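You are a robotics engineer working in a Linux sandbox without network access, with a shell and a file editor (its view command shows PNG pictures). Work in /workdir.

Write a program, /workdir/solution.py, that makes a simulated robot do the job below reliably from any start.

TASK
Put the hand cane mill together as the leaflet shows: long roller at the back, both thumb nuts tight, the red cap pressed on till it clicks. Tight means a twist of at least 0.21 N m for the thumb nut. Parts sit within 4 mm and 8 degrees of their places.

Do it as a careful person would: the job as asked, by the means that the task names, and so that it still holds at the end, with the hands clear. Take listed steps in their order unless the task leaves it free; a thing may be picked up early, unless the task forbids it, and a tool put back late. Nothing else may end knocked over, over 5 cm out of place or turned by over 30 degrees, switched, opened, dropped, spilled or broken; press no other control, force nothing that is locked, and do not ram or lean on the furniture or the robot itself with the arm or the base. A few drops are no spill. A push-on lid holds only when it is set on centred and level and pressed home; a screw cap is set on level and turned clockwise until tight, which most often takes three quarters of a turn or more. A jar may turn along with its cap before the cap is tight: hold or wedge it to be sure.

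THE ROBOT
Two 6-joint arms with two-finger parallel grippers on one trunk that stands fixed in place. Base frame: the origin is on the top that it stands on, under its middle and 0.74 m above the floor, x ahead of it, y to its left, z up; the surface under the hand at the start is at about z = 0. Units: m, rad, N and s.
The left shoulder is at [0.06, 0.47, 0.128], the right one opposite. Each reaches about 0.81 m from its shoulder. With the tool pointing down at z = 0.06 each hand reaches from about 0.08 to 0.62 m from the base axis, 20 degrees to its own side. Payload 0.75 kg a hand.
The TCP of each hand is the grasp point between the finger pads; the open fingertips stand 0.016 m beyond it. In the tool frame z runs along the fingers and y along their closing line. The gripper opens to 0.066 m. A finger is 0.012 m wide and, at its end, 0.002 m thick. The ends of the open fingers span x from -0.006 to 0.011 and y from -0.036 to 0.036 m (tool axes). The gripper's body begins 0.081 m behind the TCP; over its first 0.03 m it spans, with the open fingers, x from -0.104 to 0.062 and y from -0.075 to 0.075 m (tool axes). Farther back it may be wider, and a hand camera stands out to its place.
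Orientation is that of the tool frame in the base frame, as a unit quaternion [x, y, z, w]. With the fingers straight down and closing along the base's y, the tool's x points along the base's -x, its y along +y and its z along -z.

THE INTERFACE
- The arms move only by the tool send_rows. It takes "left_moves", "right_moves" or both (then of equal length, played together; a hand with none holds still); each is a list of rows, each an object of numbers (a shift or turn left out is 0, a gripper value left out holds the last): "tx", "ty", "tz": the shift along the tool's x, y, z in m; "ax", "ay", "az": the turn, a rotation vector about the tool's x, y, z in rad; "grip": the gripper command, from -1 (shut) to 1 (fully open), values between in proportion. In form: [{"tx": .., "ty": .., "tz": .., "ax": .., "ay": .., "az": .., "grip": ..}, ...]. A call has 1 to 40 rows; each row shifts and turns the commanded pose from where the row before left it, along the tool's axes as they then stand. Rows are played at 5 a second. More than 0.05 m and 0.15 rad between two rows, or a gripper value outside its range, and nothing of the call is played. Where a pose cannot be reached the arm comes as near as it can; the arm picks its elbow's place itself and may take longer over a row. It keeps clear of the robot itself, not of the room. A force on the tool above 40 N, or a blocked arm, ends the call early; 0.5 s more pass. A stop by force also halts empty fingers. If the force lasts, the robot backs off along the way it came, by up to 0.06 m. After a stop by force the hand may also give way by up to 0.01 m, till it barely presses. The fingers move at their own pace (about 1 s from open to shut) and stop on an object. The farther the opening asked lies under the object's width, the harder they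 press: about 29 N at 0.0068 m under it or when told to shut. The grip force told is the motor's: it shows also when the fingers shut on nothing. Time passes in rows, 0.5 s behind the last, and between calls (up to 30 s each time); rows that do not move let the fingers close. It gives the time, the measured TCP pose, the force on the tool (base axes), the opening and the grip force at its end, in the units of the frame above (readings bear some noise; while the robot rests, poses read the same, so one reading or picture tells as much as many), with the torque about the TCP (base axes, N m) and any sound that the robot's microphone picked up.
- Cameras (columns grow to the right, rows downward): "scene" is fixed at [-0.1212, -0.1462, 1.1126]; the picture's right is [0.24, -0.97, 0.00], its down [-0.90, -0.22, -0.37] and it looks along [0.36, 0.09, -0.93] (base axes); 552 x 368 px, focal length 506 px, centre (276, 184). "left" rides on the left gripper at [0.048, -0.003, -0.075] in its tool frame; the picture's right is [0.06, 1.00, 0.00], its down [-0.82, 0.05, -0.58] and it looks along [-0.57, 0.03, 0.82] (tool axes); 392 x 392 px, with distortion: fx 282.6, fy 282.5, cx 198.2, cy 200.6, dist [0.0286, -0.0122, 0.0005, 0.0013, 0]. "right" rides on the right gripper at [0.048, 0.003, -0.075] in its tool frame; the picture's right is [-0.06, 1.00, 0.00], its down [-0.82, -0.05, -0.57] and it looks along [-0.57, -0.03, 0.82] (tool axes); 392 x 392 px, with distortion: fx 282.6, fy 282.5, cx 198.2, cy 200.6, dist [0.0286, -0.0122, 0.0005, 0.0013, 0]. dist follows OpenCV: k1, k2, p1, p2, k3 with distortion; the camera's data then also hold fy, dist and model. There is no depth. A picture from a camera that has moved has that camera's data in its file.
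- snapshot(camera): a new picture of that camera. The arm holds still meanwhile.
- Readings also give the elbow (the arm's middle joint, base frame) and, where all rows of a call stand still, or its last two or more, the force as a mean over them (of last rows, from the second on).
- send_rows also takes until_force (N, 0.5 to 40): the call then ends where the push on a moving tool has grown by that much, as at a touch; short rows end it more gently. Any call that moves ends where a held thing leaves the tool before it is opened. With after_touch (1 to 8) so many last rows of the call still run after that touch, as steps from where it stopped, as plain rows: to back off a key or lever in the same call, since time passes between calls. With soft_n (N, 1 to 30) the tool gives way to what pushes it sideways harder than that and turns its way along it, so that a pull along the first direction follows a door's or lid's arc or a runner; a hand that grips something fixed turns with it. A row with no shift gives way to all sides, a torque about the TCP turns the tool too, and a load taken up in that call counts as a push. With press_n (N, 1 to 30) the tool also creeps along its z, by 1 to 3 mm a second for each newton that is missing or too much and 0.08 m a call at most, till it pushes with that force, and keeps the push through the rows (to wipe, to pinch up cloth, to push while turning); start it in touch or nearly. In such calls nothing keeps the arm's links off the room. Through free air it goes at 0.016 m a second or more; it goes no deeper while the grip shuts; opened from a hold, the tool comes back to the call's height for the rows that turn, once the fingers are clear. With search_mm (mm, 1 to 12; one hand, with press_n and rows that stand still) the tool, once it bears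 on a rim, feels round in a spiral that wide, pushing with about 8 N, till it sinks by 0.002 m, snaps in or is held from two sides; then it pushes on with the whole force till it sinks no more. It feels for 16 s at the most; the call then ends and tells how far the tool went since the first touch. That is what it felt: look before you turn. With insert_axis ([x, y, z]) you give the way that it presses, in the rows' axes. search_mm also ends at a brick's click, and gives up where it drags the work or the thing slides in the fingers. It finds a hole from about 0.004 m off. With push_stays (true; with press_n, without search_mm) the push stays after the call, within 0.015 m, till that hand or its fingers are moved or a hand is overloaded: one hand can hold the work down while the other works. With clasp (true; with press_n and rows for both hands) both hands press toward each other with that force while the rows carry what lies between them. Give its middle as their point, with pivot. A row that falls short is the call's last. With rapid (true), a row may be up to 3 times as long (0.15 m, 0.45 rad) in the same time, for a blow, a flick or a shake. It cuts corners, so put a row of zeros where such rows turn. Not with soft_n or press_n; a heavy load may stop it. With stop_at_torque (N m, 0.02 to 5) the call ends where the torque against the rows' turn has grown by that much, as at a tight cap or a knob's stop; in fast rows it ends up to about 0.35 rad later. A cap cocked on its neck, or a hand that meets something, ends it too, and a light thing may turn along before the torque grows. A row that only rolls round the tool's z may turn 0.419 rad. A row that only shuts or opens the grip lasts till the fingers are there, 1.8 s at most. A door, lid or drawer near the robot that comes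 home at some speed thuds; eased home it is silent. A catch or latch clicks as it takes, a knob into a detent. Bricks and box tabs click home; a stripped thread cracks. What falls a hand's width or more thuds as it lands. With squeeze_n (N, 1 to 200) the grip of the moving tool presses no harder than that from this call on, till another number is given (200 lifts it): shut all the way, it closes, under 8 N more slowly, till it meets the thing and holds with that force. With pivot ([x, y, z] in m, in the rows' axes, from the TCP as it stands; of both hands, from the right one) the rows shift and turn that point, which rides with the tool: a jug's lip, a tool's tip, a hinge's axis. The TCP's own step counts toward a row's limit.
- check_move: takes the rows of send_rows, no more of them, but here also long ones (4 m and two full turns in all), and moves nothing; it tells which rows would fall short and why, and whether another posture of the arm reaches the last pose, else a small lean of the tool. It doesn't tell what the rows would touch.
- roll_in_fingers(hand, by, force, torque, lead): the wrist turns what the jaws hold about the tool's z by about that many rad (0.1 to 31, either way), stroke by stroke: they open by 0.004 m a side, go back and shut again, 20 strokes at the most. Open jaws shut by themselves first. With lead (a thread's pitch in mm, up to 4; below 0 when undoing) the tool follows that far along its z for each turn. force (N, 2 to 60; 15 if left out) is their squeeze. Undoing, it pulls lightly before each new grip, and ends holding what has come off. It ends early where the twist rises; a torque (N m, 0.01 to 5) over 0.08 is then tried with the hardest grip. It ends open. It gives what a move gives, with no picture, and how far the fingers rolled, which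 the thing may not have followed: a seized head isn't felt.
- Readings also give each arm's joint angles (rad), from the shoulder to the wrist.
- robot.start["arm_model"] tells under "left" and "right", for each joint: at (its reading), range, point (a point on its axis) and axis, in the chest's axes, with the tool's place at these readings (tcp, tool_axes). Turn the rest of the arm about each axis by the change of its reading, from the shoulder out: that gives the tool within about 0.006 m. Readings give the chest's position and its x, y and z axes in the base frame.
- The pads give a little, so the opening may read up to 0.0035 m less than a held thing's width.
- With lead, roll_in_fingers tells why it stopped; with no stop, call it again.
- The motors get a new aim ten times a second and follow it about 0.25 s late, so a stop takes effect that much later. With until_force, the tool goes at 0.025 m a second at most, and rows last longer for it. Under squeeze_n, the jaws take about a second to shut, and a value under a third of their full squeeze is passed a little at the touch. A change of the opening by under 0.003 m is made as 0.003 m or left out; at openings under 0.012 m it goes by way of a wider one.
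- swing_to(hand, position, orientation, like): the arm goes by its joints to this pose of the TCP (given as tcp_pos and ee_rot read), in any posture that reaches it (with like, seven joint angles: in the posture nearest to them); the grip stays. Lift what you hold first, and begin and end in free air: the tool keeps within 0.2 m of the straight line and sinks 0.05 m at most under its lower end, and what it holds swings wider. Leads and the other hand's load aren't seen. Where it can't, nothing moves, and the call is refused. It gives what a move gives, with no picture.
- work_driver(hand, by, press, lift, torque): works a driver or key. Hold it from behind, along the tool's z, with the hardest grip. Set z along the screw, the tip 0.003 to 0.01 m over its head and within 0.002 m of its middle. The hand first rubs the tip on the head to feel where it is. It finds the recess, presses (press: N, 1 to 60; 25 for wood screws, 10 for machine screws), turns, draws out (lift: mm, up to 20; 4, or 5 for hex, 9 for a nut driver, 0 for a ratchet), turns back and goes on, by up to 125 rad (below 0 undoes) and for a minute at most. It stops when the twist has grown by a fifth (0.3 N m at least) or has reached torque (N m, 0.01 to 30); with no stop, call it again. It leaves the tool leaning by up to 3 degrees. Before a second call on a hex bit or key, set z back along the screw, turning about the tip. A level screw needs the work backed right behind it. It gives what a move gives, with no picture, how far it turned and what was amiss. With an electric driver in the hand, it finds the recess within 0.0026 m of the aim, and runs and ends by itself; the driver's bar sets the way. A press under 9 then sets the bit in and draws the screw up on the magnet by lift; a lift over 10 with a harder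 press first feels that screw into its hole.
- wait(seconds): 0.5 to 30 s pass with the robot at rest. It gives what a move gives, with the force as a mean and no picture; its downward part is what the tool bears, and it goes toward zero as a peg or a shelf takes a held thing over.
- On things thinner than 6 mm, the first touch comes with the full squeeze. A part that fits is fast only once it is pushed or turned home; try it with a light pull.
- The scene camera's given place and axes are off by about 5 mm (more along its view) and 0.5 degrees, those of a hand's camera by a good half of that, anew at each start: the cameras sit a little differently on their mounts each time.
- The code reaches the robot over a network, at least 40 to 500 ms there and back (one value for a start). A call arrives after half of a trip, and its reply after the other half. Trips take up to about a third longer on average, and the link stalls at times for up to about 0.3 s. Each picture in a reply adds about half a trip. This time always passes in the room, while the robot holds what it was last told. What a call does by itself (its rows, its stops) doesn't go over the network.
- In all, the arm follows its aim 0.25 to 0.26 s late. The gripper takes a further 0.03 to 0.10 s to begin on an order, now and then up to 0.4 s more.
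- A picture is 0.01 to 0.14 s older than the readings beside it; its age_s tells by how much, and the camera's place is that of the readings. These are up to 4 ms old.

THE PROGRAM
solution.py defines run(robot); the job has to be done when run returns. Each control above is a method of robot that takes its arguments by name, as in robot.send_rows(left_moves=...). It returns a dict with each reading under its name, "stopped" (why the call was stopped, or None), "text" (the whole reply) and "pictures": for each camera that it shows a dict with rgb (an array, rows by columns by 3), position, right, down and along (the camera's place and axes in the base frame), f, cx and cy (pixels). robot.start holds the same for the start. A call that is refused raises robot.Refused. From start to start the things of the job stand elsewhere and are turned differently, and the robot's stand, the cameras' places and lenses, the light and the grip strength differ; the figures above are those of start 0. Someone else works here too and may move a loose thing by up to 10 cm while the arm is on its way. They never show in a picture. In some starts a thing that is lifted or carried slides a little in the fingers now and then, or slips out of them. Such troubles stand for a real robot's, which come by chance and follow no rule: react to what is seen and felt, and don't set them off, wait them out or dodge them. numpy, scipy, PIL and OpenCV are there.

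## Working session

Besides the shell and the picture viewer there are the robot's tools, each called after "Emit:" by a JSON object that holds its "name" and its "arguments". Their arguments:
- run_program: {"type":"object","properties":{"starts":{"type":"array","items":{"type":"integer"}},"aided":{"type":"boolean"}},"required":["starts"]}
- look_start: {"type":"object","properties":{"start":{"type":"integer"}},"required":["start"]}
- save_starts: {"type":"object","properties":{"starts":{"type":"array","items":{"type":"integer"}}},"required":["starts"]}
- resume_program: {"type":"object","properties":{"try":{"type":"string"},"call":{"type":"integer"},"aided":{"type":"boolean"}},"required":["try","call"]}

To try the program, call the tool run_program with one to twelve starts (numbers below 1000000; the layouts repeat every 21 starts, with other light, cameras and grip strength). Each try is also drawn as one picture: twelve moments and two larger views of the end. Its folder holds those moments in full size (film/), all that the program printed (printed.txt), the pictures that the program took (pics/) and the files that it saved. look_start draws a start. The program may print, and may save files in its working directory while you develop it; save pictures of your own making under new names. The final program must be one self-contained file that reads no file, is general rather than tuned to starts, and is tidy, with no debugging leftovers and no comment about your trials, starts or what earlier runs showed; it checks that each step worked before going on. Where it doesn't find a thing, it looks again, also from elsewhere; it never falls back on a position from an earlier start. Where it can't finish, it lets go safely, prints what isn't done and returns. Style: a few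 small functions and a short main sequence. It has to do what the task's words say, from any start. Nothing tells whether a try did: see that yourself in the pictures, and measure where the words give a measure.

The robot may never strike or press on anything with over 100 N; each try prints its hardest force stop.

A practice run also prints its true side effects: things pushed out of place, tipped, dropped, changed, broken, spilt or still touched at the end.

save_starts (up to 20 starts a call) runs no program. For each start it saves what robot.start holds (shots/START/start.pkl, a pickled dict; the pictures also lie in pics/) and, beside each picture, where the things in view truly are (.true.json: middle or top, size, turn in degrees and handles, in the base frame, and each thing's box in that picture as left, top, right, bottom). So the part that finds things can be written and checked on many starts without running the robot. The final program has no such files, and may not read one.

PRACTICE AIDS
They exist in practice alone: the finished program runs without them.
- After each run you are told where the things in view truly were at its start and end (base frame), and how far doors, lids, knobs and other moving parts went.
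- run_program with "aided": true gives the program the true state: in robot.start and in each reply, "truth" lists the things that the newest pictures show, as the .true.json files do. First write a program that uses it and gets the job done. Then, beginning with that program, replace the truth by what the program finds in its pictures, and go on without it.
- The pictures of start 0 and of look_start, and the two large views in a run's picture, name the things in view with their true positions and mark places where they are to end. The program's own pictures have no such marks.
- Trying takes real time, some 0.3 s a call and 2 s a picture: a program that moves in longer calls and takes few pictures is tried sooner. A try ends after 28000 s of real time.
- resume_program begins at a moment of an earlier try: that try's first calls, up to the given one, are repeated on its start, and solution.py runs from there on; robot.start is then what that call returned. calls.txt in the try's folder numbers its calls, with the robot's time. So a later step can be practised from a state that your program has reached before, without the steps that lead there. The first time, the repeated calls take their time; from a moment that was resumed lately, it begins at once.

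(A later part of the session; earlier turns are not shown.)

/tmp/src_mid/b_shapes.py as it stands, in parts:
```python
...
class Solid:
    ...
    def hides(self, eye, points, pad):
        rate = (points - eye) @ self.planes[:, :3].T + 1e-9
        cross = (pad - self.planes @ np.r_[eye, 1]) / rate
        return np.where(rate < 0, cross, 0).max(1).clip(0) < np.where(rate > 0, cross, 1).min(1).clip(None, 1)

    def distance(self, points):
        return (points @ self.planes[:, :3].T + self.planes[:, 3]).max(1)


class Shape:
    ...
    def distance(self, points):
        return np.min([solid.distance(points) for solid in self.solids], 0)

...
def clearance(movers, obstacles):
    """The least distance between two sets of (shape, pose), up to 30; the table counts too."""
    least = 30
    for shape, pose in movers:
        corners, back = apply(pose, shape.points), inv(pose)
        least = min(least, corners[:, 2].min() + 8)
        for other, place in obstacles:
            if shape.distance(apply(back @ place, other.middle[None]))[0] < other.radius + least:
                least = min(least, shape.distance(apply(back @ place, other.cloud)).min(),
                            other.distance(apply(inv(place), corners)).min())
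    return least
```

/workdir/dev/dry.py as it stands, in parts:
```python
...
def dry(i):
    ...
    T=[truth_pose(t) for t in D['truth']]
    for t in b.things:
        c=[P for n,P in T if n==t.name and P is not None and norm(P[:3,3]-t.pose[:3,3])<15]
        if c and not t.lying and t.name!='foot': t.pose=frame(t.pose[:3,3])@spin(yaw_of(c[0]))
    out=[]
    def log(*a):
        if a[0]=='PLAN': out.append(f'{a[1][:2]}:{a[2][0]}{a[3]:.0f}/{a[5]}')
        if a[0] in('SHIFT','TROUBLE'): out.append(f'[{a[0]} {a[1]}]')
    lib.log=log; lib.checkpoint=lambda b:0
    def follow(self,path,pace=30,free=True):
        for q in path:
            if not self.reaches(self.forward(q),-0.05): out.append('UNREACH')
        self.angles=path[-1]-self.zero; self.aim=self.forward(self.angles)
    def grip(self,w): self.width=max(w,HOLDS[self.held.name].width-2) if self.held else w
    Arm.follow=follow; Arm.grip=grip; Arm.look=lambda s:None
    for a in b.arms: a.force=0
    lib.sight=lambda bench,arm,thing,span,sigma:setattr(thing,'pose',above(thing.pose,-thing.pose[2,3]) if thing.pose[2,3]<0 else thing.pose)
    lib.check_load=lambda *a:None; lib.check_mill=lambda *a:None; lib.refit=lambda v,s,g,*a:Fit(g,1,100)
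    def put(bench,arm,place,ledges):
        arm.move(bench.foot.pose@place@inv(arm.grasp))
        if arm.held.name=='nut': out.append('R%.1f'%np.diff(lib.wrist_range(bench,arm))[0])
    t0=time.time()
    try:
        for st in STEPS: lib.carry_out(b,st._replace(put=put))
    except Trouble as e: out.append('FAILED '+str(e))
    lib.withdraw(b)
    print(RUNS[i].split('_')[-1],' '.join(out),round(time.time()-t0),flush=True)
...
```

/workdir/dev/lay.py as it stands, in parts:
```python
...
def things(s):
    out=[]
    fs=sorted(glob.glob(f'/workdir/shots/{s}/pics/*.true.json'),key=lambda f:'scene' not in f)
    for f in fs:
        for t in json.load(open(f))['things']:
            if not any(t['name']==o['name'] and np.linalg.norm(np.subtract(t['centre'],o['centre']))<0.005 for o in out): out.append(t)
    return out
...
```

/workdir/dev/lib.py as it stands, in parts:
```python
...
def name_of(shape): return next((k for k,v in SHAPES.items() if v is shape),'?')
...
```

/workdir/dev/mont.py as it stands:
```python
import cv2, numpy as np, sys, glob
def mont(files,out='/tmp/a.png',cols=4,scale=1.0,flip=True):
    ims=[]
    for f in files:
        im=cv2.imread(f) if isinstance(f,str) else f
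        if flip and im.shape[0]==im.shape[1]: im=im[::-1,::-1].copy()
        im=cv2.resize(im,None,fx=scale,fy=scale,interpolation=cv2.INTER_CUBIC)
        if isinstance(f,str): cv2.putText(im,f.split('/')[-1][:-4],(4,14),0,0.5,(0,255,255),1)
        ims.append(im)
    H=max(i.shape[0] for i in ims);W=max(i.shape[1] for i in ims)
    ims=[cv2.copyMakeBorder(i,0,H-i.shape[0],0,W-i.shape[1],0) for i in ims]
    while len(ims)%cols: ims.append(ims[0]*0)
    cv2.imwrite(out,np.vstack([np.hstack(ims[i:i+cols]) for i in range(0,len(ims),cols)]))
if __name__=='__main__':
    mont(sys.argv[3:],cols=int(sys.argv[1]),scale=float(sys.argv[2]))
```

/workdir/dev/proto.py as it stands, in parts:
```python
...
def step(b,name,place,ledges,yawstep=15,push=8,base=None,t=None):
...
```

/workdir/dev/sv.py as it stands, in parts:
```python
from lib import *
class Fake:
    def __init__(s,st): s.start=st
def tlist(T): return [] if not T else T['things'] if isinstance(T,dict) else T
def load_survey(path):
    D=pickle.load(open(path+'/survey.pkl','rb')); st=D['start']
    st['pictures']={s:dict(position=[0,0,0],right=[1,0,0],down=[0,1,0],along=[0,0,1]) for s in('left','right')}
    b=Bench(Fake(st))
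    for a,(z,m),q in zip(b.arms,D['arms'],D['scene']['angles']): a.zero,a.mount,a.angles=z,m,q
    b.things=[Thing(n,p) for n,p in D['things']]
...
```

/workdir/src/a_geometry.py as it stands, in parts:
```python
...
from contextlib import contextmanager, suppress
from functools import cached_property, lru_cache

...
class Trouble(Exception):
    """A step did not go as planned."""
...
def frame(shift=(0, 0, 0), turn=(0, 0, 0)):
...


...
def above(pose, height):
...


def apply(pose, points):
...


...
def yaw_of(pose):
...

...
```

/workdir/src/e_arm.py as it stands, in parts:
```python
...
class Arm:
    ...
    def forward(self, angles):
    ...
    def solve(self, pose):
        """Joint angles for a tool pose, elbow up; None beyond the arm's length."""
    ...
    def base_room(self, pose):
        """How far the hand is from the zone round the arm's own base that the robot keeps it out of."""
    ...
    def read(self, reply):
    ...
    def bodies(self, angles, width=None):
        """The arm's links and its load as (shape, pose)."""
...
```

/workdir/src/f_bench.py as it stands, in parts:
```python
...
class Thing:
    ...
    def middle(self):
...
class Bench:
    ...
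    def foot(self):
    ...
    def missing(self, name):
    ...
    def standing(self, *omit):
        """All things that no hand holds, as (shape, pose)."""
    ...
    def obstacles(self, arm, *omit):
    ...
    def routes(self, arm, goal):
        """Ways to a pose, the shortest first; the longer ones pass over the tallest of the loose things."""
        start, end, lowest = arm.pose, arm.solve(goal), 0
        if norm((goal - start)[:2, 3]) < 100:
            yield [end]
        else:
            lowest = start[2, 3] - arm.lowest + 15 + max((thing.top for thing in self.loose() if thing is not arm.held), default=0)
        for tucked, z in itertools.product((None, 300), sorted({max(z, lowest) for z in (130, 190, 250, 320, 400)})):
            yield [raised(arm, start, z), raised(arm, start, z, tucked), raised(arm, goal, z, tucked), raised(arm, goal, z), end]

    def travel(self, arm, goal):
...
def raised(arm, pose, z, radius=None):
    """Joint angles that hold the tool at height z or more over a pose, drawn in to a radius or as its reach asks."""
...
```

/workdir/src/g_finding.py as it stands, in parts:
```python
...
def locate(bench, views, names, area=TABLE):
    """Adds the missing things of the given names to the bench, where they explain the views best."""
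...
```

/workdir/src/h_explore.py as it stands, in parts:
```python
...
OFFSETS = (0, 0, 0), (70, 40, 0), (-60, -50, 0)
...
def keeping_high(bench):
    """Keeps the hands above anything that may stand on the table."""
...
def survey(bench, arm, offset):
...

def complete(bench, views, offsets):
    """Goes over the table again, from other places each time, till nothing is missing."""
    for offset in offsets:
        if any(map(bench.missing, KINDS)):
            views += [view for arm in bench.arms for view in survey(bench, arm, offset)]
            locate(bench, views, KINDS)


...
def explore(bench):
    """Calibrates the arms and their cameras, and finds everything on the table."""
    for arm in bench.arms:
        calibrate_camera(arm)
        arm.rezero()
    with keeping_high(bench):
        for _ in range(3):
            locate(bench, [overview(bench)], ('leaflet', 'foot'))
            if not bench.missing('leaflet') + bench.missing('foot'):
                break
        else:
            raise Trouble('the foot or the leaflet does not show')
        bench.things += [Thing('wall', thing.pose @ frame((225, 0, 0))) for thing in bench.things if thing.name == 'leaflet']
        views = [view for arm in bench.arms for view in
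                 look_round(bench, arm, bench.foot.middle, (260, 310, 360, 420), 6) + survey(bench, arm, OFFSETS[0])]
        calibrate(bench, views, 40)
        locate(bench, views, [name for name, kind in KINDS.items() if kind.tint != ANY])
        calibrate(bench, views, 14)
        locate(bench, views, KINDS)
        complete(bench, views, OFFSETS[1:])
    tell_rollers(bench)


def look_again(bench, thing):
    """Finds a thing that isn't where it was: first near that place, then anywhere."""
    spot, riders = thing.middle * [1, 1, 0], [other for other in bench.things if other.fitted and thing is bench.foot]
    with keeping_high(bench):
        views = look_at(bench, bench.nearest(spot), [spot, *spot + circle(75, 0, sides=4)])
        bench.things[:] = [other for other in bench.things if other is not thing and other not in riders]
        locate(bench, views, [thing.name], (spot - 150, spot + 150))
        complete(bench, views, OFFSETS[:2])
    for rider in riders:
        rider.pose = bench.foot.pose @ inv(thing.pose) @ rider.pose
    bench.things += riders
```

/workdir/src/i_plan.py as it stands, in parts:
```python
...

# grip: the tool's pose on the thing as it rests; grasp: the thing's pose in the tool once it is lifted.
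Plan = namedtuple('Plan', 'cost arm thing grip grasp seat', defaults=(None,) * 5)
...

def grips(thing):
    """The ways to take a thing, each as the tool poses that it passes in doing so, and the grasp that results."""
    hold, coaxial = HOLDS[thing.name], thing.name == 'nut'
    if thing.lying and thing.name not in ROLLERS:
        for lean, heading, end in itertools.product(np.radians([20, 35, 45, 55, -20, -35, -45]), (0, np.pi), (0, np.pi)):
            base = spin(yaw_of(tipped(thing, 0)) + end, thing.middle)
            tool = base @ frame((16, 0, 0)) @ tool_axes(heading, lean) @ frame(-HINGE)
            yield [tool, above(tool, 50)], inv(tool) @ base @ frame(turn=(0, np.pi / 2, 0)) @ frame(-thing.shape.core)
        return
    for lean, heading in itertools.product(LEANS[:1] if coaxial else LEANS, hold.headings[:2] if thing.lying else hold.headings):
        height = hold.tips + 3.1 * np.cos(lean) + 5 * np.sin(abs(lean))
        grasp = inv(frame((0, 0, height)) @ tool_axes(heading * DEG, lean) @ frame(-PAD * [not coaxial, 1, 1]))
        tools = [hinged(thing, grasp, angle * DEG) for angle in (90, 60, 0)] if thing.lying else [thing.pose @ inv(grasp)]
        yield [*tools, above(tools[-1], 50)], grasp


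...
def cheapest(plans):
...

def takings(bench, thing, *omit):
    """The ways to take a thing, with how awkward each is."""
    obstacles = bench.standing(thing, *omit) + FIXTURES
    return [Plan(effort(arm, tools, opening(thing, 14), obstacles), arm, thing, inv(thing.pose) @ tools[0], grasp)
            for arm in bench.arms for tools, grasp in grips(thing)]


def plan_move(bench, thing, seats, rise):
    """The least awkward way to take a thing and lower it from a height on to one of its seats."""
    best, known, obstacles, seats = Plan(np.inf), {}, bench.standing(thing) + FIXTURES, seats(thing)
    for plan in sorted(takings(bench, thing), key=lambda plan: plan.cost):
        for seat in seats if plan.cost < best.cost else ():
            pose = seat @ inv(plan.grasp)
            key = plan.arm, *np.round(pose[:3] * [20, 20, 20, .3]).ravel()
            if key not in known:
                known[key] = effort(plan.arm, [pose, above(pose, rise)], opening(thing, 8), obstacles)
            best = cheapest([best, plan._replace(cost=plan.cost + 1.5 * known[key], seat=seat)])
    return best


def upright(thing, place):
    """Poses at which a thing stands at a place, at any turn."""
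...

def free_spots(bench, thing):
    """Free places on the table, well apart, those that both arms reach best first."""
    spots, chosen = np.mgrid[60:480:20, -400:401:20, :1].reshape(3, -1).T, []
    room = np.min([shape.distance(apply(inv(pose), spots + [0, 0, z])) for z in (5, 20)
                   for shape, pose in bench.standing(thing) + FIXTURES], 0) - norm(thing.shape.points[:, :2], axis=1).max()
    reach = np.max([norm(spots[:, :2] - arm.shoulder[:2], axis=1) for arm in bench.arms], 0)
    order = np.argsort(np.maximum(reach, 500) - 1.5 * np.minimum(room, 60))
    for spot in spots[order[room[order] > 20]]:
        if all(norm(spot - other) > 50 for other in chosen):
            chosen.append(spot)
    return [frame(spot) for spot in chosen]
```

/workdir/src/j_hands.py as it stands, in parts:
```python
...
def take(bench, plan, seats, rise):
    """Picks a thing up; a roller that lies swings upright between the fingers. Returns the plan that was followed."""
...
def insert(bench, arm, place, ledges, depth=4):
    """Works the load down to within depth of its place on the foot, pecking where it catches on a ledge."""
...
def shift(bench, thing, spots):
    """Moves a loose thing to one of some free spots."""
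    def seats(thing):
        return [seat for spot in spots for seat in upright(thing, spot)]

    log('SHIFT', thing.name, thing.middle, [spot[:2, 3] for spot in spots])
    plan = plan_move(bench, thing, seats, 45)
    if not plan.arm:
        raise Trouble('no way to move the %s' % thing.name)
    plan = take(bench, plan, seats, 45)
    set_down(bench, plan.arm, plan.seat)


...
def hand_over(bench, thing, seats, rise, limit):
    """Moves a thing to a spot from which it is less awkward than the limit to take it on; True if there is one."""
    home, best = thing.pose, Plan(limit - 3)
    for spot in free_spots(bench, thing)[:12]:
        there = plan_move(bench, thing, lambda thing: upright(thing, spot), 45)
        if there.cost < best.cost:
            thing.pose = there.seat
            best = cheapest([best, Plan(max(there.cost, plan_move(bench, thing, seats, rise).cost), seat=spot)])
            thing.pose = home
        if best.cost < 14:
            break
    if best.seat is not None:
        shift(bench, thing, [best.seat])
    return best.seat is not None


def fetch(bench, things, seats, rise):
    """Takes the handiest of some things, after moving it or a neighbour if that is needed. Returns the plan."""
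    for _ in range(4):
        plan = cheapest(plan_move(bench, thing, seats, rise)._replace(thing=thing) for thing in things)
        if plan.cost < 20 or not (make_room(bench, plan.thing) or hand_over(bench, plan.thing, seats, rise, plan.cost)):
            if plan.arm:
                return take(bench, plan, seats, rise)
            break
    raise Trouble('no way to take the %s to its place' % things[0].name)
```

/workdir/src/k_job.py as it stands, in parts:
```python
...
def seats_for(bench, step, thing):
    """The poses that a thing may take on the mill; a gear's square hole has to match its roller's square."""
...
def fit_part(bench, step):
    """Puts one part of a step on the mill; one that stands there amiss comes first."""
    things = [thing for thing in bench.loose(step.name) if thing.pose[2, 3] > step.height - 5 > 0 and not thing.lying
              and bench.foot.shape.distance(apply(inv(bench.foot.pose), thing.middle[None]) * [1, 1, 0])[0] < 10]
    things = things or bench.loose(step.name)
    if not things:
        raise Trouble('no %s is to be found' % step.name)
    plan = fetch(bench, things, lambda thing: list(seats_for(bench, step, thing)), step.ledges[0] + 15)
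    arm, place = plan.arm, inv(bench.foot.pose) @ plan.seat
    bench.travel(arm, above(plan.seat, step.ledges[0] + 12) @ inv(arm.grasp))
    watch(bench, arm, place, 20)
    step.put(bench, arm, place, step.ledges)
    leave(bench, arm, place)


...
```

```bash
export OMP_NUM_THREADS=1 OPENBLAS_NUM_THREADS=1; cd /workdir/dev; (python3 -m cProfile -o /tmp/p.prof dry.py 2 > /tmp/d0.txt 2>&1 & python3 dry.py 3 > /tmp/d1.txt 2>&1; wait); cat /tmp/d0.txt /tmp/d1.txt; python3 -c "
import pstats; pstats.Stats('/tmp/p.prof').sort_stats('cumtime').print_stats(28)" | tail -32 | cut -c1-150
```

```text
start3 cu:l7/0 bu:l9/0 bu:l9/0 bu:l12/12 sh:l6/12 [SHIFT spacer] sp:l3/0 sh:l7/24 lo:l6/12 sp:l4/0 sp:r4/0 pl:r8/0 nu:r7/0 R5.5 nu:r11/0 R5.5 dr:r5/0 ge:r10/0 ge:r10/0 cr:r6/0 ca:l11/12 184
start5 cu:l7/0 bu:l9/0 bu:l9/0 bu:l13/12 sh:l2/0 sh:l6/12 lo:l8/24 sp:l4/0 sp:l10/24 pl:r8/0 nu:r7/0 R5.5 [SHIFT nut] nu:r7/0 nu:l9/0 R5.5 dr:r6/0 ge:r10/0 ge:r17/36 cr:r7/0 ca:l11/12 163

   ncalls  tottime  percall  cumtime  percall filename:lineno(function)
    523/1    0.005    0.000  185.427  185.427 {built-in method builtins.exec}
        1    0.001    0.001  185.427  185.427 dry.py:1(<module>)
        1    0.000    0.000  184.354  184.354 dry.py:6(dry)
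       11    0.000    0.000  183.727   16.702 /workdir/src/k_job.py:154(carry_out)
       17    0.001    0.000  183.725   10.807 /workdir/src/k_job.py:124(fit_part)
    19381    4.747    0.000  171.717    0.009 /workdir/src/b_shapes.py:146(clearance)
       17    0.000    0.000  156.313    9.195 /workdir/src/j_hands.py:252(fetch)
  1748568    3.110    0.000  151.656    0.000 /workdir/src/b_shapes.py:79(distance)
  5382285   40.604    0.000  138.086    0.000 /workdir/src/b_shapes.py:49(distance)
345838/68673    0.198    0.000  136.755    0.002 {built-in method builtins.min}
       26    0.761    0.029  136.031    5.232 /workdir/src/i_plan.py:66(plan_move)
    13373    0.144    0.000  133.649    0.010 /workdir/src/i_plan.py:39(effort)
82291/1750    0.091    0.000  129.796    0.074 /workdir/src/i_plan.py:55(cheapest)
       43    0.002    0.000  129.790    3.018 /workdir/src/j_hands.py:255(<genexpr>)
    22455    0.087    0.000  129.295    0.006 /workdir/src/i_plan.py:44(<genexpr>)
  7596248   99.497    0.000   99.497    0.000 {method 'reduce' of 'numpy.ufunc' objects}
  5383013    2.020    0.000   97.484    0.000 {method 'max' of 'numpy.ndarray' objects}
       30    0.047    0.002   49.578    1.653 /workdir/src/i_plan.py:59(takings)
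       39    0.001    0.000   46.019    1.180 /workdir/src/f_bench.py:89(travel)
       59    0.037    0.001   44.923    0.761 /workdir/src/f_bench.py:71(room)
       18    0.000    0.000   18.286    1.016 /workdir/src/j_hands.py:119(take)
       18    0.001    0.000   18.140    1.008 /workdir/src/j_hands.py:74(approach)
  1838288   10.577    0.000   10.871    0.000 /workdir/src/a_geometry.py:43(apply)
        1    0.000    0.000    8.690    8.690 /workdir/src/j_hands.py:225(make_room)
        1    0.000    0.000    7.457    7.457 /workdir/src/j_hands.py:212(shift)
```

```bash
cd /workdir; python3 - <<'EOF'
def sub(path, old, new):
    s=open(path).read(); assert s.count(old)==1,(path,old,s.count(old)); open(path,'w').write(s.replace(old,new))
sub('src/b_shapes.py',"return (points @ self.planes[:, :3].T + self.planes[:, 3]).max(1)","return (self.planes[:, :3] @ points.T + self.planes[:, 3:]).max(0)")
sub('src/b_shapes.py','''    least = 30
    for shape, pose in movers:
        corners, back = apply(pose, shape.points), inv(pose)
        least = min(least, corners[:, 2].min() + 8)
        for other, place in obstacles:
            if shape.distance(apply(back @ place, other.middle[None]))[0] < other.radius + least:
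                least = min(least, shape.distance(apply(back @ place, other.cloud)).min(),
                            other.distance(apply(inv(place), corners)).min())
    return least
''','''    least, middles = 30, np.array([apply(place, other.middle) for other, place in obstacles])
    for shape, pose in movers:
        corners, back = apply(pose, shape.points), inv(pose)
        least = min(least, corners[:, 2].min() + 8)
        for (other, place), apart in zip(obstacles, shape.distance(apply(back, middles))):
            if apart < other.radius + least and other.distance(apply(inv(place) @ pose, [shape.middle]))[0] < shape.radius + least:
                least = min(least, shape.distance(apply(back @ place, other.cloud)).min(),
                            other.distance(apply(inv(place), corners)).min())
    return least
''')
sub('src/b_shapes.py','''        rate = (points - eye) @ self.planes[:, :3].T + 1e-9
        cross = (pad - self.planes @ np.r_[eye, 1]) / rate
        return np.where(rate < 0, cross, 0).max(1).clip(0) < np.where(rate > 0, cross, 1).min(1).clip(None, 1)
''','''        rate = self.planes[:, :3] @ (points - eye).T + 1e-9
        cross = (pad - self.planes @ np.r_[eye, 1])[:, None] / rate
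        return np.where(rate < 0, cross, 0).max(0).clip(0) < np.where(rate > 0, cross, 1).min(0).clip(None, 1)
''')
sub('src/h_explore.py','''def complete(bench, views, offsets):
    """Goes over the table again, from other places each time, till nothing is missing."""
    for offset in offsets:
        if any(map(bench.missing, KINDS)):
            views += [view for arm in bench.arms for view in survey(bench, arm, offset)]
            locate(bench, views, KINDS)
''','''def complete(bench, views, names, offsets):
    """Goes over the table again, from other places each time, till no thing of the given names is missing."""
    for offset in offsets:
        if any(map(bench.missing, names)):
            views += [view for arm in bench.arms for view in survey(bench, arm, offset)]
            locate(bench, views, names)
''')
sub('src/h_explore.py',"complete(bench, views, OFFSETS[1:])","complete(bench, views, KINDS, OFFSETS[1:])")
sub('src/h_explore.py',"complete(bench, views, OFFSETS[:2])","complete(bench, views, [thing.name], OFFSETS[:2])")
sub('src/k_job.py','''    if not things:
        raise Trouble('no %s is to be found' % step.name)
''','''    if not things:
        with keeping_high(bench):
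            complete(bench, [], [step.name], OFFSETS)
        raise Trouble('the %s had to be looked for' % step.name)
''')
EOF
sed -i 's/    lib.log=log; lib.checkpoint=lambda b:0/    lib.log=log; lib.checkpoint=lambda b:0; lib.complete=lambda *a:None/' dev/dry.py
export OMP_NUM_THREADS=1 OPENBLAS_NUM_THREADS=1; cd /workdir/dev; (python3 dry.py 2 4 6 8 10 > /tmp/d0.txt 2>&1 & python3 dry.py 5 7 9 11 > /tmp/d1.txt 2>&1; wait); cat /tmp/d0.txt /tmp/d1.txt
```

```text
start3 cu:l7/0 bu:l9/0 bu:l9/0 bu:l12/12 sh:l6/12 [SHIFT spacer] sp:l3/0 sh:l7/24 lo:l6/12 sp:l4/0 sp:r4/0 pl:r8/0 nu:r7/0 R5.5 nu:r11/0 R5.5 dr:r5/0 ge:r10/0 ge:r10/0 cr:r6/0 ca:l11/12 21
start7 cu:l8/0 bu:l9/0 bu:l9/0 bu:l13/12 sh:l3/0 sh:l4/0 lo:l3/0 sp:l4/0 sp:l14/70 pl:r17/36 nu:r13/0 R5.5 [SHIFT nut] nu:r5/0 nu:l7/0 R5.5 dr:l11/36 ge:l12/12 [SHIFT gear] ge:r7/0 ge:l10/0 cr:r15/45 ca:l8/0 15
start10 cu:l7/0 bu:l9/0 bu:l9/0 bu:l9/0 sh:l2/0 sh:l7/24 lo:l4/0 sp:l4/0 sp:l8/12 pl:r12/12 nu:r7/0 R5.5 [SHIFT nut] nu:r8/0 nu:l9/0 R5.5 dr:r9/24 ge:r11/0 ge:l12/0 cr:r12/24 ca:l8/0 18
start17 cu:l9/12 bu:l9/0 bu:l10/0 bu:l12/12 sh:l4/12 sh:l7/24 lo:l7/12 sp:l4/0 sp:l12/36 pl:r12/24 nu:r7/0 R5.5 [SHIFT nut] nu:r4/0 nu:l7/0 R5.5 dr:r9/24 ge:r12/12 ge:r17/36 cr:r11/24 ca:l14/24 16
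start19 cu:l8/0 bu:l9/0 bu:l10/0 bu:r11/12 sh:l2/0 sh:l3/0 lo:l6/12 sp:l4/0 sp:l6/0 pl:r14/24 nu:r7/0 R5.5 [SHIFT nut] nu:r6/0 nu:l7/0 R5.5 dr:r12/36 ge:l14/12 ge:r14/24 cr:r13/24 ca:l12/12 20
start8 cu:l13/24 bu:r10/0 bu:l14/24 bu:l16/36 sh:l7/24 sh:l12/45 lo:l9/36 sp:r4/0 sp:r6/12 pl:r8/0 nu:r7/0 R5.5 nu:r7/0 R5.5 dr:r5/0 ge:r10/0 ge:r10/0 cr:r11/12 ca:l16/36 15
Trouble with the spacer: no free way for the right arm.
Trouble with the spacer: no free way for the right arm.
Trouble with the spacer: no free way for the right arm.
Trouble with the spacer: no free way for the right arm.
Trouble with the spacer: no free way for the right arm.
Trouble with the spacer: no free way for the right arm.
start13 cu:r12/24 bu:r10/0 bu:r15/24 bu:l16/36 sh:r7/24 sh:l11/45 lo:l10/36 sp:r4/0 sp:r11/36 [TROUBLE no free way for the right arm] sp:r11/36 [TROUBLE no free way for the right arm] sp:r11/36 [TROUBLE no free way for the right arm] sp:r11/36 [TROUBLE no free way for the right arm] sp:r11/36 [TROUBLE no free way for the right arm] sp:r11/36 [TROUBLE no free way for the right arm] FAILED the spacer is not in its place 20
start18 cu:l7/0 bu:l9/0 bu:r10/0 bu:l10/0 sh:l2/0 sh:l4/0 lo:l3/0 sp:l4/0 sp:r8/12 pl:r12/12 nu:r7/0 R5.5 [SHIFT nut] nu:r6/0 nu:l8/0 R5.5 dr:r8/12 ge:r12/12 ge:r17/24 cr:r10/12 ca:l11/12 16
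Trouble with the cup: no free way for the right arm.
Trouble with the cup: no free way for the right arm.
Trouble with the cup: no free way for the right arm.
Trouble with the cup: no free way for the right arm.
Trouble with the cup: no free way for the right arm.
Trouble with the cup: no free way for the right arm.
start20 cu:r11/12 [TROUBLE no free way for the right arm] cu:r11/12 [TROUBLE no free way for the right arm] cu:r11/12 [TROUBLE no free way for the right arm] cu:r11/12 [TROUBLE no free way for the right arm] cu:r11/12 [TROUBLE no free way for the right arm] cu:r11/12 [TROUBLE no free way for the right arm] FAILED the cup is not in its place 10
```

```bash
export OMP_NUM_THREADS=1 OPENBLAS_NUM_THREADS=1; cd /workdir/dev; cat > dry2.py <<'EOF'
from dry import *
_t=Bench.travel
def travel(self,arm,goal):
    try: return _t(self,arm,goal)
    except Trouble:
        obs=self.obstacles(arm); print('from',arm.pose[:3,3],arm.joints,'to',goal[:3,3],arm.solve(goal),'held',arm.held and arm.held.name,[clearance(arm.bodies(a),obs) for a in (arm.joints,arm.solve(goal))])
        for route in self.routes(arm,goal):
            o=''
            for a,b in zip([arm.joints,*route],route):
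                w=min((clearance([bd],[ob]),k,name_of(ob[0])) for q in np.linspace(a,b,15) for k,bd in enumerate(arm.bodies(q)) for ob in obs)
                o+=f' {w[0]:.0f},{w[1]},{w[2]},b{min(arm.base_room(arm.forward(q)) for q in np.linspace(a,b,15)):.0f} {arm.forward(b)[:3,3].round()}'
            print(o)
        raise SystemExit
Bench.travel=travel
dry(int(sys.argv[1]))
EOF
python3 dry2.py 7; python3 dry2.py 11
```

```text
from [  28.67 -178.53  130.1 ] [ 1.68 -0.16  2.08 -0.    1.22 -0.02] to [119.49 181.61 115.73] [ 1.47  0.7   1.    0.04  0.81 -0.06] held None [np.float64(15.488229993191245), np.float64(22.451033116885547)]
 15,0,spacer,b173 [  29. -179.  130.] 15,0,spacer,b173 [  29. -179.  130.] -32,0,?,b173 [119. 182. 130.] 30,0,?,b466 [119. 182. 130.] 22,0,spacer,b463 [119. 182. 116.]
 15,0,spacer,b173 [  29. -179.  190.] 30,0,?,b198 [  29. -179.  190.] -31,0,?,b198 [119. 182. 190.] 30,0,?,b484 [119. 182. 190.] 22,0,spacer,b463 [119. 182. 116.]
 15,0,spacer,b173 [  29. -179.  250.] 30,0,?,b232 [  29. -179.  250.] -31,0,?,b232 [118. 167. 250.] 30,0,?,b493 [118. 167. 250.] 22,0,spacer,b463 [119. 182. 116.]
 15,0,spacer,b173 [  29. -179.  320.] 30,0,?,b279 [  29. -179.  320.] -26,0,?,b279 [114. 122. 320.] 11,0,?,b487 [114. 122. 320.] 11,0,?,b463 [119. 182. 116.]
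 11,0,?,b173 [  28. -172.  400.] 30,0,?,b337 [  28. -172.  400.] -26,0,?,b337 [109.  62. 400.] -5,0,?,b488 [109.  62. 400.] -5,0,?,b463 [119. 182. 116.]
 15,0,spacer,b173 [  29. -179.  130.] 15,0,spacer,b173 [  29. -179.  130.] -3,0,short roller,b138 [  87. -171.  130.] -6,0,long roller,b138 [119. 182. 130.] 22,0,spacer,b463 [119. 182. 116.]
 15,0,spacer,b173 [  29. -179.  190.] 30,0,?,b198 [  29. -179.  190.] 19,0,long roller,b174 [  87. -171.  190.] -5,0,?,b174 [119. 182. 190.] 22,0,spacer,b463 [119. 182. 116.]
 15,0,spacer,b173 [  29. -179.  250.] 30,0,?,b232 [  29. -179.  250.] 30,0,?,b216 [  87. -171.  250.] -5,0,?,b216 [118. 167. 250.] 22,0,spacer,b463 [119. 182. 116.]
 15,0,spacer,b173 [  29. -179.  320.] 30,0,?,b279 [  29. -179.  320.] 30,0,?,b265 [  87. -171.  320.] -5,0,?,b265 [114. 122. 320.] 11,0,?,b463 [119. 182. 116.]
 11,0,?,b173 [  28. -172.  400.] 30,0,?,b337 [  28. -172.  400.] 30,0,?,b326 [  87. -171.  400.] -6,0,?,b326 [109.  62. 400.] -5,0,?,b463 [119. 182. 116.]
from [ 269.1 -538.   310. ] [-0.31 -0.42  1.71  0.    1.85 -0.02] to [ 80.47 107.96  85.16] [1.48 0.76 0.89 0.15 1.35 2.32] held None [30, np.float64(21.29223160711991)]
 30,0,?,b224 [ 269. -538.  310.] 30,0,?,b224 [ 269. -538.  310.] 1,0,?,b224 [ 79.  78. 228.] 1,0,?,b420 [ 79.  78. 228.] 1,0,?,b400 [ 80. 108.  85.]
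 30,0,?,b224 [ 269. -538.  310.] 30,0,?,b224 [ 269. -538.  310.] -9,0,?,b224 [ 79.  63. 250.] -9,0,?,b415 [ 79.  63. 250.] -9,0,?,b400 [ 80. 108.  85.]
 30,0,?,b224 [ 269. -538.  320.] 30,0,?,b232 [ 269. -538.  320.] -10,0,?,b232 [ 77.  18. 320.] -10,0,?,b409 [ 77.  18. 320.] -22,0,?,b400 [ 80. 108.  85.]
 30,0,?,b224 [ 345. -563.  400.] 30,0,?,b337 [ 345. -563.  400.] 19,0,?,b337 [ 74. -72. 400.] 19,0,?,b390 [ 74. -72. 400.] -19,0,?,b390 [ 80. 108.  85.]
 30,0,?,b224 [ 269. -538.  310.] 30,0,?,b224 [ 269. -538.  310.] 30,0,?,b194 [  71. -170.  228.] -19,0,?,b202 [ 79.  78. 228.] 1,0,?,b400 [ 80. 108.  85.]
 30,0,?,b224 [ 269. -538.  310.] 30,0,?,b224 [ 269. -538.  310.] 30,0,?,b203 [  71. -170.  250.] -20,0,?,b216 [ 79.  63. 250.] -9,0,?,b400 [ 80. 108.  85.]
 30,0,?,b224 [ 269. -538.  320.] 30,0,?,b232 [ 269. -538.  320.] 30,0,?,b231 [  71. -170.  320.] -10,0,?,b265 [ 77.  18. 320.] -22,0,?,b400 [ 80. 108.  85.]
 30,0,?,b224 [ 345. -563.  400.] 30,0,?,b337 [ 345. -563.  400.] 30,0,?,b314 [  71. -170.  400.] 19,0,?,b327 [ 74. -72. 400.] -19,0,?,b390 [ 80. 108.  85.]
```

```bash
cd /workdir; python3 - <<'EOF'
def sub(path, old, new):
    s=open(path).read(); assert s.count(old)==1,(path,old,s.count(old)); open(path,'w').write(s.replace(old,new))
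sub('src/f_bench.py','''        for tucked, z in itertools.product((None, 300), sorted({max(z, lowest) for z in (130, 190, 250, 320, 400)})):
            yield [raised(arm, start, z), raised(arm, start, z, tucked), raised(arm, goal, z, tucked), raised(arm, goal, z), end]
''','''        heights, ahead = sorted({max(z, lowest) for z in (130, 190, 250, 320, 400)}), frame((130, 0, 0))
        for tucked, z in itertools.product((None, 300), heights):
            yield [raised(arm, start, z), raised(arm, start, z, tucked), raised(arm, goal, z, tucked), raised(arm, goal, z), end]
        for z, low in itertools.product(heights, (190, 130, 0)):
            yield [raised(arm, start, low), raised(arm, ahead @ start, z), raised(arm, ahead @ goal, z), raised(arm, goal, low), end]
''')
sub('src/f_bench.py','''"""Ways to a pose, the shortest first; the longer ones pass over the tallest of the loose things."""''','''"""Ways to a pose: straight there, over the tallest of the loose things, or in a bow round the robot's trunk."""''')
EOF
cat > solution.py <<'EOF'
import sys; sys.path.insert(0,'/workdir/dev')
from lib import run
EOF
export OMP_NUM_THREADS=1 OPENBLAS_NUM_THREADS=1; cd /workdir/dev; (python3 dry.py 7 > /tmp/d0.txt 2>&1 & python3 dry.py 11 > /tmp/d1.txt 2>&1; wait); cat /tmp/d0.txt /tmp/d1.txt
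```

```text
Trouble with the nut: no way to take the nut to its place.
Trouble with the nut: no way to take the nut to its place.
Trouble with the nut: no way to take the nut to its place.
Trouble with the nut: no way to take the nut to its place.
Trouble with the nut: no way to take the nut to its place.
Trouble with the nut: no way to take the nut to its place.
Trouble with the nut: no way to take the nut to its place.
start13 cu:r12/24 bu:r10/0 bu:r15/24 bu:l16/36 sh:r7/24 sh:l11/45 lo:l10/36 sp:r4/0 sp:r11/36 pl:r8/0 [TROUBLE no way to take the nut to its place] [TROUBLE no way to take the nut to its place] [TROUBLE no way to take the nut to its place] [TROUBLE no way to take the nut to its place] [TROUBLE no way to take the nut to its place] [TROUBLE no way to take the nut to its place] [TROUBLE no way to take the nut to its place] FAILED the nut is not in its place 17
start20 cu:r11/12 bu:r9/0 bu:r11/0 bu:r11/0 sh:r5/12 sh:l7/24 lo:l9/36 sp:r4/0 sp:r6/12 pl:r8/0 nu:r7/0 R5.5 nu:r12/0 R5.5 dr:r5/0 ge:r10/0 ge:r10/0 cr:r6/0 ca:l16/24 26
```

```bash
export OMP_NUM_THREADS=1 OPENBLAS_NUM_THREADS=1; cd /workdir/dev; cat > dry3.py <<'EOF'
from dry import *
_f=lib.fetch
def fetch(b,things,seats,rise):
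    try: return _f(b,things,seats,rise)
    except Trouble:
        print('foot',b.foot.pose[:3,3],yaw_of(b.foot.pose)/DEG)
        for t in things: print(t.name,t.middle,[cheapest(p for p in takings(b,t) if p.arm is a).cost for a in b.arms])
        for s in seats(things[0])[::24]:
            print('seat',s[:3,3])
            for a in b.arms:
                for z in (0,rise):
                    P=above(s,z)@inv(list(grips(things[0]))[0][1]); print(a.side,z,a.solve(P),[round(clearance([bd],b.standing()+FIXTURES)) for bd in a.bodies(a.solve(P))] if a.solve(P) is not None else '')
        raise SystemExit
lib.fetch=fetch
dry(int(sys.argv[1]))
EOF
python3 dry3.py 7
```

```text
foot [ 134.81 -176.18    0.  ] 8.982410859019454
nut [ 111.24 -345.35   11.  ] [inf, inf]
nut [  28.15 -335.47   11.  ] [inf, inf]
seat [  29.04 -181.51  107.  ]
left 0 None 
left 29 None 
right 0 [ 1.68 -0.17  2.1   0.    1.21 -2.83] [6, 30, 30]
right 29 [ 1.68 -0.2   2.02  0.    1.32 -2.83] [25, 30, 30]
seat [ 237.06 -148.63  107.  ]
left 0 None 
left 29 None 
right 0 [ 1.07  0.07  1.81 -0.    1.25  2.85] [6, 30, 30]
right 29 [1.07 0.05 1.75 0.   1.35 2.85] [25, 30, 30]
```

```bash
cd /workdir; python3 - <<'EOF'
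def sub(path, old, new, n=1):
    s=open(path).read(); assert s.count(old)==n,(path,old,s.count(old)); open(path,'w').write(s.replace(old,new))
p='src/i_plan.py'
sub(p,"def grips(thing):","def grips(thing, coaxial):")
sub(p,"hold, coaxial = HOLDS[thing.name], thing.name == 'nut'","hold = HOLDS[thing.name]")
sub(p,"def takings(bench, thing, *omit):","def takings(bench, thing, omit=None, coaxial=False):")
sub(p,"bench.standing(thing, *omit) + FIXTURES\n    return [Plan","bench.standing(thing, omit) + FIXTURES\n    return [Plan")
sub(p,"grips(thing)]","grips(thing, coaxial)]")
sub(p,"def plan_move(bench, thing, seats, rise):","def plan_move(bench, thing, goal):")
sub(p,'''"""The least awkward way to take a thing and lower it from a height on to one of its seats."""''','''"""The least awkward way to take a thing to its goal."""''')
sub(p,"Plan(np.inf), {}, bench.standing(thing) + FIXTURES, seats(thing)","Plan(np.inf, thing=thing), {}, bench.standing(thing) + FIXTURES, list(goal.seats(thing))")
sub(p,"sorted(takings(bench, thing), key","sorted(takings(bench, thing, coaxial=goal.coaxial), key")
sub(p,"above(pose, rise)","above(pose, goal.rise)")
sub(p,"# grip: the tool's","# seats: gives the poses at which a thing may end; rise: the height that it is lowered from.\nGoal = namedtuple('Goal', 'seats rise coaxial', defaults=(45, False))\n# grip: the tool's")
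sub(p,'''def free_spots''','''def on_table(spots):
    return Goal(lambda thing: [seat for spot in spots for seat in upright(thing, spot)])


def free_spots''')
p='src/j_hands.py'
s=open(p).read()
s=s.replace('''    def seats(thing):
        return [seat for spot in spots for seat in upright(thing, spot)]

''','')
s=s.replace("plan_move(bench, thing, seats, 45)","plan_move(bench, thing, on_table(spots))").replace("take(bench, plan, seats, 45)","take(bench, plan, on_table(spots))")
s=s.replace("lambda thing: upright(thing, spot), 45)","on_table([spot]))").replace("seats, rise","goal").replace("._replace(thing=thing) for thing in things"," for thing in things")
open(p,'w').write(s)
p='src/k_job.py'
sub(p,"fetch(bench, things, lambda thing: list(seats_for(bench, step, thing)), step.ledges[0] + 15)","fetch(bench, things, Goal(partial(seats_for, bench, step), step.ledges[0] + 15, step.put is screw_on))")
sub('src/a_geometry.py',"cached_property, lru_cache","cached_property, lru_cache, partial")
EOF
sed -i 's/lib.carry_out(b,st._replace(put=put))/lib.screw_on=put if st.name=="nut" else None; lib.carry_out(b,st._replace(put=put))/' dev/dry.py
export OMP_NUM_THREADS=1 OPENBLAS_NUM_THREADS=1; cd /workdir/dev; (python3 dry.py 7 > /tmp/d0.txt 2>&1 & python3 dry.py 3 > /tmp/d1.txt 2>&1; wait); cat /tmp/d0.txt /tmp/d1.txt
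```

```text
start13 cu:r12/24 bu:r10/0 bu:r15/24 bu:l16/36 sh:r7/24 sh:l11/45 lo:l10/36 sp:r4/0 sp:r11/36 pl:r8/0 [SHIFT nut] nu:r11/12 nu:r7/0 R5.5 [SHIFT nut] nu:r11/24 nu:r7/0 R5.5 dr:r5/0 ge:r10/0 ge:r10/0 cr:r7/0 ca:l16/36 26
start5 cu:l7/0 bu:l9/0 bu:l9/0 bu:l13/12 sh:l2/0 sh:l6/12 lo:l8/24 sp:l4/0 sp:l10/24 pl:r8/0 nu:r7/0 R5.5 [SHIFT nut] nu:r7/0 nu:l9/0 R5.5 dr:r6/0 ge:r10/0 ge:r17/36 cr:r7/0 ca:l11/12 24
```

Emit:
{"name": "run_program", "arguments": {"starts": [0,2,3,7], "aided": true}}

```text
start 0: the program crashed; ended at 288 s after 100 calls; force stops 0; side effects: none; picture: runs/029_start0/film.png
truly, at the start (base frame, m): mill foot middle [0.211, -0.147, 0.061], turned -79.0 degrees; bush middle [0.204, 0.373, 0.011], turned -154.0 degrees; long roller middle [0.32, 0.213, 0.07], turned -108.0 degrees; bush middle [0.341, 0.033, 0.011], turned -166.0 degrees; short roller middle [0.407, 0.332, 0.052], turned -135.0 degrees; gear middle [0.41, -0.113, 0.008], turned -144.0 degrees; bush middle [0.213, 0.056, 0.011], turned -115.0 degrees; short roller middle [0.428, -0.056, 0.022], turned 0.0 degrees; gear middle [0.274, -0.5, 0.008], turned 49.0 degrees; spacer middle [0.191, 0.113, 0.034], turned 53.0 degrees; spacer middle [0.495, -0.164, 0.034], turned -107.0 degrees; strainer cup middle [0.305, 0.145, 0.015], turned 32.0 degrees; bearing plate middle [0.383, -0.403, 0.018], turned -81.0 degrees; crank middle [0.478, -0.345, 0.032], turned 88.0 degrees; thumb nut middle [0.166, -0.34, 0.008], turned 121.0 degrees; thumb nut middle [0.194, -0.453, 0.008], turned 106.0 degrees
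truly, at the end (base frame, m): mill foot middle [0.211, -0.147, 0.061], turned -79.0 degrees; bush middle [0.204, 0.373, 0.011], turned -154.0 degrees; long roller middle [0.32, 0.213, 0.07], turned -108.0 degrees; drive gear middle [0.188, -0.615, 0.012], turned 131.0 degrees; bush middle [0.341, 0.033, 0.011], turned -166.0 degrees; short roller middle [0.407, 0.332, 0.052], turned -135.0 degrees; gear middle [0.41, -0.113, 0.008], turned -144.0 degrees; bush middle [0.213, 0.056, 0.011], turned -115.0 degrees; short roller middle [0.428, -0.056, 0.022], turned 0.0 degrees; spacer middle [0.191, 0.113, 0.034], turned 53.0 degrees; spacer middle [0.495, -0.164, 0.034], turned -107.0 degrees; strainer cup middle [0.305, 0.145, 0.015], turned 32.0 degrees; bearing plate middle [0.383, -0.403, 0.018], turned -81.0 degrees; crank middle [0.478, -0.345, 0.032], turned 88.0 degrees; thumb nut middle [0.166, -0.34, 0.008], turned 121.0 degrees; thumb nut middle [0.194, -0.453, 0.008], turned 106.0 degrees
Traceback (most recent call last):
  File "/workdir/dev/lib.py", line 132, in run
    try: _run(Spy(robot))
         ~~~~^^^^^^^^^^^^
  File "/workdir/src/k_job.py", line 184, in run
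    explore(bench)
    ~~~~~~~^^^^^^^
  File "/workdir/dev/lib.py", line 128, in explore
    def explore(b): _explore(b); audit(b)
                    ~~~~~~~~^^^
  File "/workdir/dev/lib.py", line 95, in g
    try: return f(*a,**k)
                ~^^^^^^^^
  File "/workdir/src/h_explore.py", line 91, in explore
    tell_rollers(bench)
    ~~~~~~~~~~~~^^^^^^^
  File "/workdir/src/h_explore.py", line 68, in tell_rollers
    roller.name = ROLLERS[k == np.argmax(lengths)]
                  ~~~~~~~^^^^^^^^^^^^^^^^^^^^^^^^^
TypeError: tuple indices must be integers or slices, not numpy.bool

start 2: the program crashed; ended at 300 s after 100 calls; force stops 0; side effects: none; picture: runs/029_start2/film.png
truly, at the start (base frame, m): mill foot middle [0.266, 0.056, 0.061], turned -94.0 degrees; bush middle [0.398, -0.049, 0.011], turned -22.0 degrees; long roller middle [0.47, 0.342, 0.07], turned 164.0 degrees; drive gear middle [0.277, -0.279, 0.012], turned 80.0 degrees; bush middle [0.287, 0.333, 0.011], turned -63.0 degrees; short roller middle [0.554, 0.37, 0.052], turned 95.0 degrees; gear middle [0.033, -0.114, 0.008], turned 13.0 degrees; bush middle [0.173, 0.396, 0.011], turned -124.0 degrees; short roller middle [0.219, 0.252, 0.052], turned -6.0 degrees; gear middle [0.257, -0.467, 0.008], turned -113.0 degrees; spacer middle [0.139, 0.164, 0.034], turned 12.0 degrees; spacer middle [0.236, 0.304, 0.034], turned 5.0 degrees; strainer cup middle [0.427, 0.075, 0.015], turned 86.0 degrees; bearing plate middle [0.391, -0.329, 0.018], turned -94.0 degrees; crank middle [0.249, -0.343, 0.032], turned 176.0 degrees; thumb nut middle [0.349, -0.157, 0.008], turned -8.0 degrees
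truly, at the end (base frame, m): mill foot middle [0.266, 0.056, 0.061], turned -94.0 degrees; bush middle [0.398, -0.049, 0.011], turned -22.0 degrees; long roller middle [0.47, 0.342, 0.07], turned 164.0 degrees; drive gear middle [0.277, -0.279, 0.012], turned 80.0 degrees; bush middle [0.287, 0.333, 0.011], turned -63.0 degrees; short roller middle [0.554, 0.37, 0.052], turned 95.0 degrees; gear middle [0.033, -0.114, 0.008], turned 13.0 degrees; bush middle [0.173, 0.396, 0.011], turned -124.0 degrees; short roller middle [0.219, 0.252, 0.052], turned -6.0 degrees; gear middle [0.257, -0.467, 0.008], turned -113.0 degrees; spacer middle [0.139, 0.164, 0.034], turned 12.0 degrees; spacer middle [0.236, 0.304, 0.034], turned 5.0 degrees; strainer cup middle [0.427, 0.075, 0.015], turned 86.0 degrees; bearing plate middle [0.391, -0.329, 0.018], turned -94.0 degrees; crank middle [0.249, -0.343, 0.032], turned 176.0 degrees; thumb nut middle [0.349, -0.157, 0.008], turned -8.0 degrees
Traceback (most recent call last):
  File "/workdir/dev/lib.py", line 132, in run
    try: _run(Spy(robot))
         ~~~~^^^^^^^^^^^^
  File "/workdir/src/k_job.py", line 184, in run
    explore(bench)
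    ~~~~~~~^^^^^^^
  File "/workdir/dev/lib.py", line 128, in explore
    def explore(b): _explore(b); audit(b)
                    ~~~~~~~~^^^
  File "/workdir/dev/lib.py", line 95, in g
    try: return f(*a,**k)
                ~^^^^^^^^
  File "/workdir/src/h_explore.py", line 91, in explore
    tell_rollers(bench)
    ~~~~~~~~~~~~^^^^^^^
  File "/workdir/src/h_explore.py", line 68, in tell_rollers
    roller.name = ROLLERS[k == np.argmax(lengths)]
                  ~~~~~~~^^^^^^^^^^^^^^^^^^^^^^^^^
TypeError: tuple indices must be integers or slices, not numpy.bool

start 3: the program crashed; ended at 316 s after 98 calls; force stops 0; side effects: none; picture: runs/029_start3/film.png
truly, at the start (base frame, m): mill foot middle [0.136, -0.05, 0.061], turned -91.0 degrees; bush middle [0.275, 0.146, 0.011], turned -86.0 degrees; long roller middle [0.363, 0.216, 0.077], turned -82.0 degrees; drive gear middle [0.326, -0.15, 0.012], turned 90.0 degrees; bush middle [0.127, 0.25, 0.011], turned 102.0 degrees; short roller middle [0.462, 0.328, 0.022], turned 94.0 degrees; gear middle [0.502, -0.273, 0.008], turned -62.0 degrees; bush middle [0.181, 0.189, 0.011], turned 89.0 degrees; short roller middle [0.419, 0.026, 0.052], turned 21.0 degrees; gear middle [0.206, -0.394, 0.008], turned 73.0 degrees; spacer middle [0.498, 0.313, 0.034], turned -21.0 degrees; spacer middle [0.43, 0.448, 0.034], turned 89.0 degrees; strainer cup middle [0.206, 0.361, 0.015], turned 77.0 degrees; bearing plate middle [0.405, -0.325, 0.018], turned -90.0 degrees; crank middle [0.278, -0.26, 0.032], turned -111.0 degrees; thumb nut middle [0.251, -0.146, 0.008], turned -76.0 degrees
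truly, at the end (base frame, m): mill foot middle [0.136, -0.05, 0.061], turned -91.0 degrees; bush middle [0.275, 0.146, 0.011], turned -86.0 degrees; long roller middle [0.363, 0.216, 0.077], turned -82.0 degrees; drive gear middle [0.326, -0.15, 0.012], turned 90.0 degrees; bush middle [0.127, 0.25, 0.011], turned 102.0 degrees; short roller middle [0.462, 0.328, 0.022], turned 94.0 degrees; gear middle [0.502, -0.273, 0.008], turned -62.0 degrees; bush middle [0.181, 0.189, 0.011], turned 89.0 degrees; short roller middle [0.419, 0.026, 0.052], turned 21.0 degrees; gear middle [0.206, -0.394, 0.008], turned 73.0 degrees; spacer middle [0.498, 0.313, 0.034], turned -21.0 degrees; spacer middle [0.43, 0.448, 0.034], turned 89.0 degrees; strainer cup middle [0.206, 0.361, 0.015], turned 77.0 degrees; bearing plate middle [0.405, -0.325, 0.018], turned -90.0 degrees; crank middle [0.278, -0.26, 0.032], turned -111.0 degrees; thumb nut middle [0.251, -0.146, 0.008], turned -76.0 degrees
Traceback (most recent call last):
  File "/workdir/dev/lib.py", line 132, in run
    try: _run(Spy(robot))
         ~~~~^^^^^^^^^^^^
  File "/workdir/src/k_job.py", line 184, in run
    explore(bench)
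    ~~~~~~~^^^^^^^
  File "/workdir/dev/lib.py", line 128, in explore
    def explore(b): _explore(b); audit(b)
                    ~~~~~~~~^^^
  File "/workdir/dev/lib.py", line 95, in g
    try: return f(*a,**k)
                ~^^^^^^^^
  File "/workdir/src/h_explore.py", line 91, in explore
    tell_rollers(bench)
    ~~~~~~~~~~~~^^^^^^^
  File "/workdir/src/h_explore.py", line 68, in tell_rollers
    roller.name = ROLLERS[k == np.argmax(lengths)]
                  ~~~~~~~^^^^^^^^^^^^^^^^^^^^^^^^^
TypeError: tuple indices must be integers or slices, not numpy.bool

start 7: the program crashed; ended at 287 s after 98 calls; force stops 0; side effects: none; picture: runs/029_start7/film.png
truly, at the start (base frame, m): mill foot middle [0.195, 0.151, 0.061], turned -77.0 degrees; bush middle [0.616, 0.307, 0.011], turned 84.0 degrees; long roller middle [0.537, 0.369, 0.07], turned 99.0 degrees; drive gear middle [0.394, -0.093, 0.012], turned -85.0 degrees; bush middle [0.3, 0.524, 0.011], turned -110.0 degrees; short roller middle [0.507, 0.459, 0.022], turned 91.0 degrees; gear middle [0.401, 0.007, 0.008], turned 172.0 degrees; bush middle [0.192, 0.373, 0.011], turned -9.0 degrees; short roller middle [0.443, 0.148, 0.052], turned 178.0 degrees; gear middle [0.097, -0.315, 0.008], turned 149.0 degrees; spacer middle [0.544, 0.414, 0.01], turned 92.0 degrees; spacer middle [0.394, 0.582, 0.034], turned -125.0 degrees; strainer cup middle [0.379, 0.127, 0.015], turned 30.0 degrees; bearing plate middle [0.433, -0.26, 0.018], turned -91.0 degrees; crank middle [0.301, -0.282, 0.032], turned 38.0 degrees; thumb nut middle [0.116, -0.108, 0.008], turned 118.0 degrees
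truly, at the end (base frame, m): mill foot middle [0.195, 0.151, 0.061], turned -77.0 degrees; bush middle [0.616, 0.307, 0.011], turned 84.0 degrees; long roller middle [0.537, 0.369, 0.07], turned 99.0 degrees; drive gear middle [0.394, -0.093, 0.012], turned -85.0 degrees; bush middle [0.3, 0.524, 0.011], turned -110.0 degrees; short roller middle [0.507, 0.459, 0.022], turned 91.0 degrees; gear middle [0.401, 0.007, 0.008], turned 172.0 degrees; bush middle [0.192, 0.373, 0.011], turned -9.0 degrees; short roller middle [0.443, 0.148, 0.052], turned 178.0 degrees; gear middle [0.097, -0.315, 0.008], turned 149.0 degrees; spacer middle [0.544, 0.414, 0.01], turned 92.0 degrees; spacer middle [0.394, 0.582, 0.034], turned -125.0 degrees; strainer cup middle [0.379, 0.127, 0.015], turned 30.0 degrees; bearing plate middle [0.433, -0.26, 0.018], turned -91.0 degrees; crank middle [0.301, -0.282, 0.032], turned 38.0 degrees; thumb nut middle [0.116, -0.108, 0.008], turned 118.0 degrees
Traceback (most recent call last):
  File "/workdir/dev/lib.py", line 132, in run
    try: _run(Spy(robot))
         ~~~~^^^^^^^^^^^^
  File "/workdir/src/k_job.py", line 184, in run
    explore(bench)
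    ~~~~~~~^^^^^^^
  File "/workdir/dev/lib.py", line 128, in explore
    def explore(b): _explore(b); audit(b)
                    ~~~~~~~~^^^
  File "/workdir/dev/lib.py", line 95, in g
    try: return f(*a,**k)
                ~^^^^^^^^
  File "/workdir/src/h_explore.py", line 91, in explore
    tell_rollers(bench)
    ~~~~~~~~~~~~^^^^^^^
  File "/workdir/src/h_explore.py", line 68, in tell_rollers
    roller.name = ROLLERS[k == np.argmax(lengths)]
                  ~~~~~~~^^^^^^^^^^^^^^^^^^^^^^^^^
TypeError: tuple indices must be integers or slices, not numpy.bool
```

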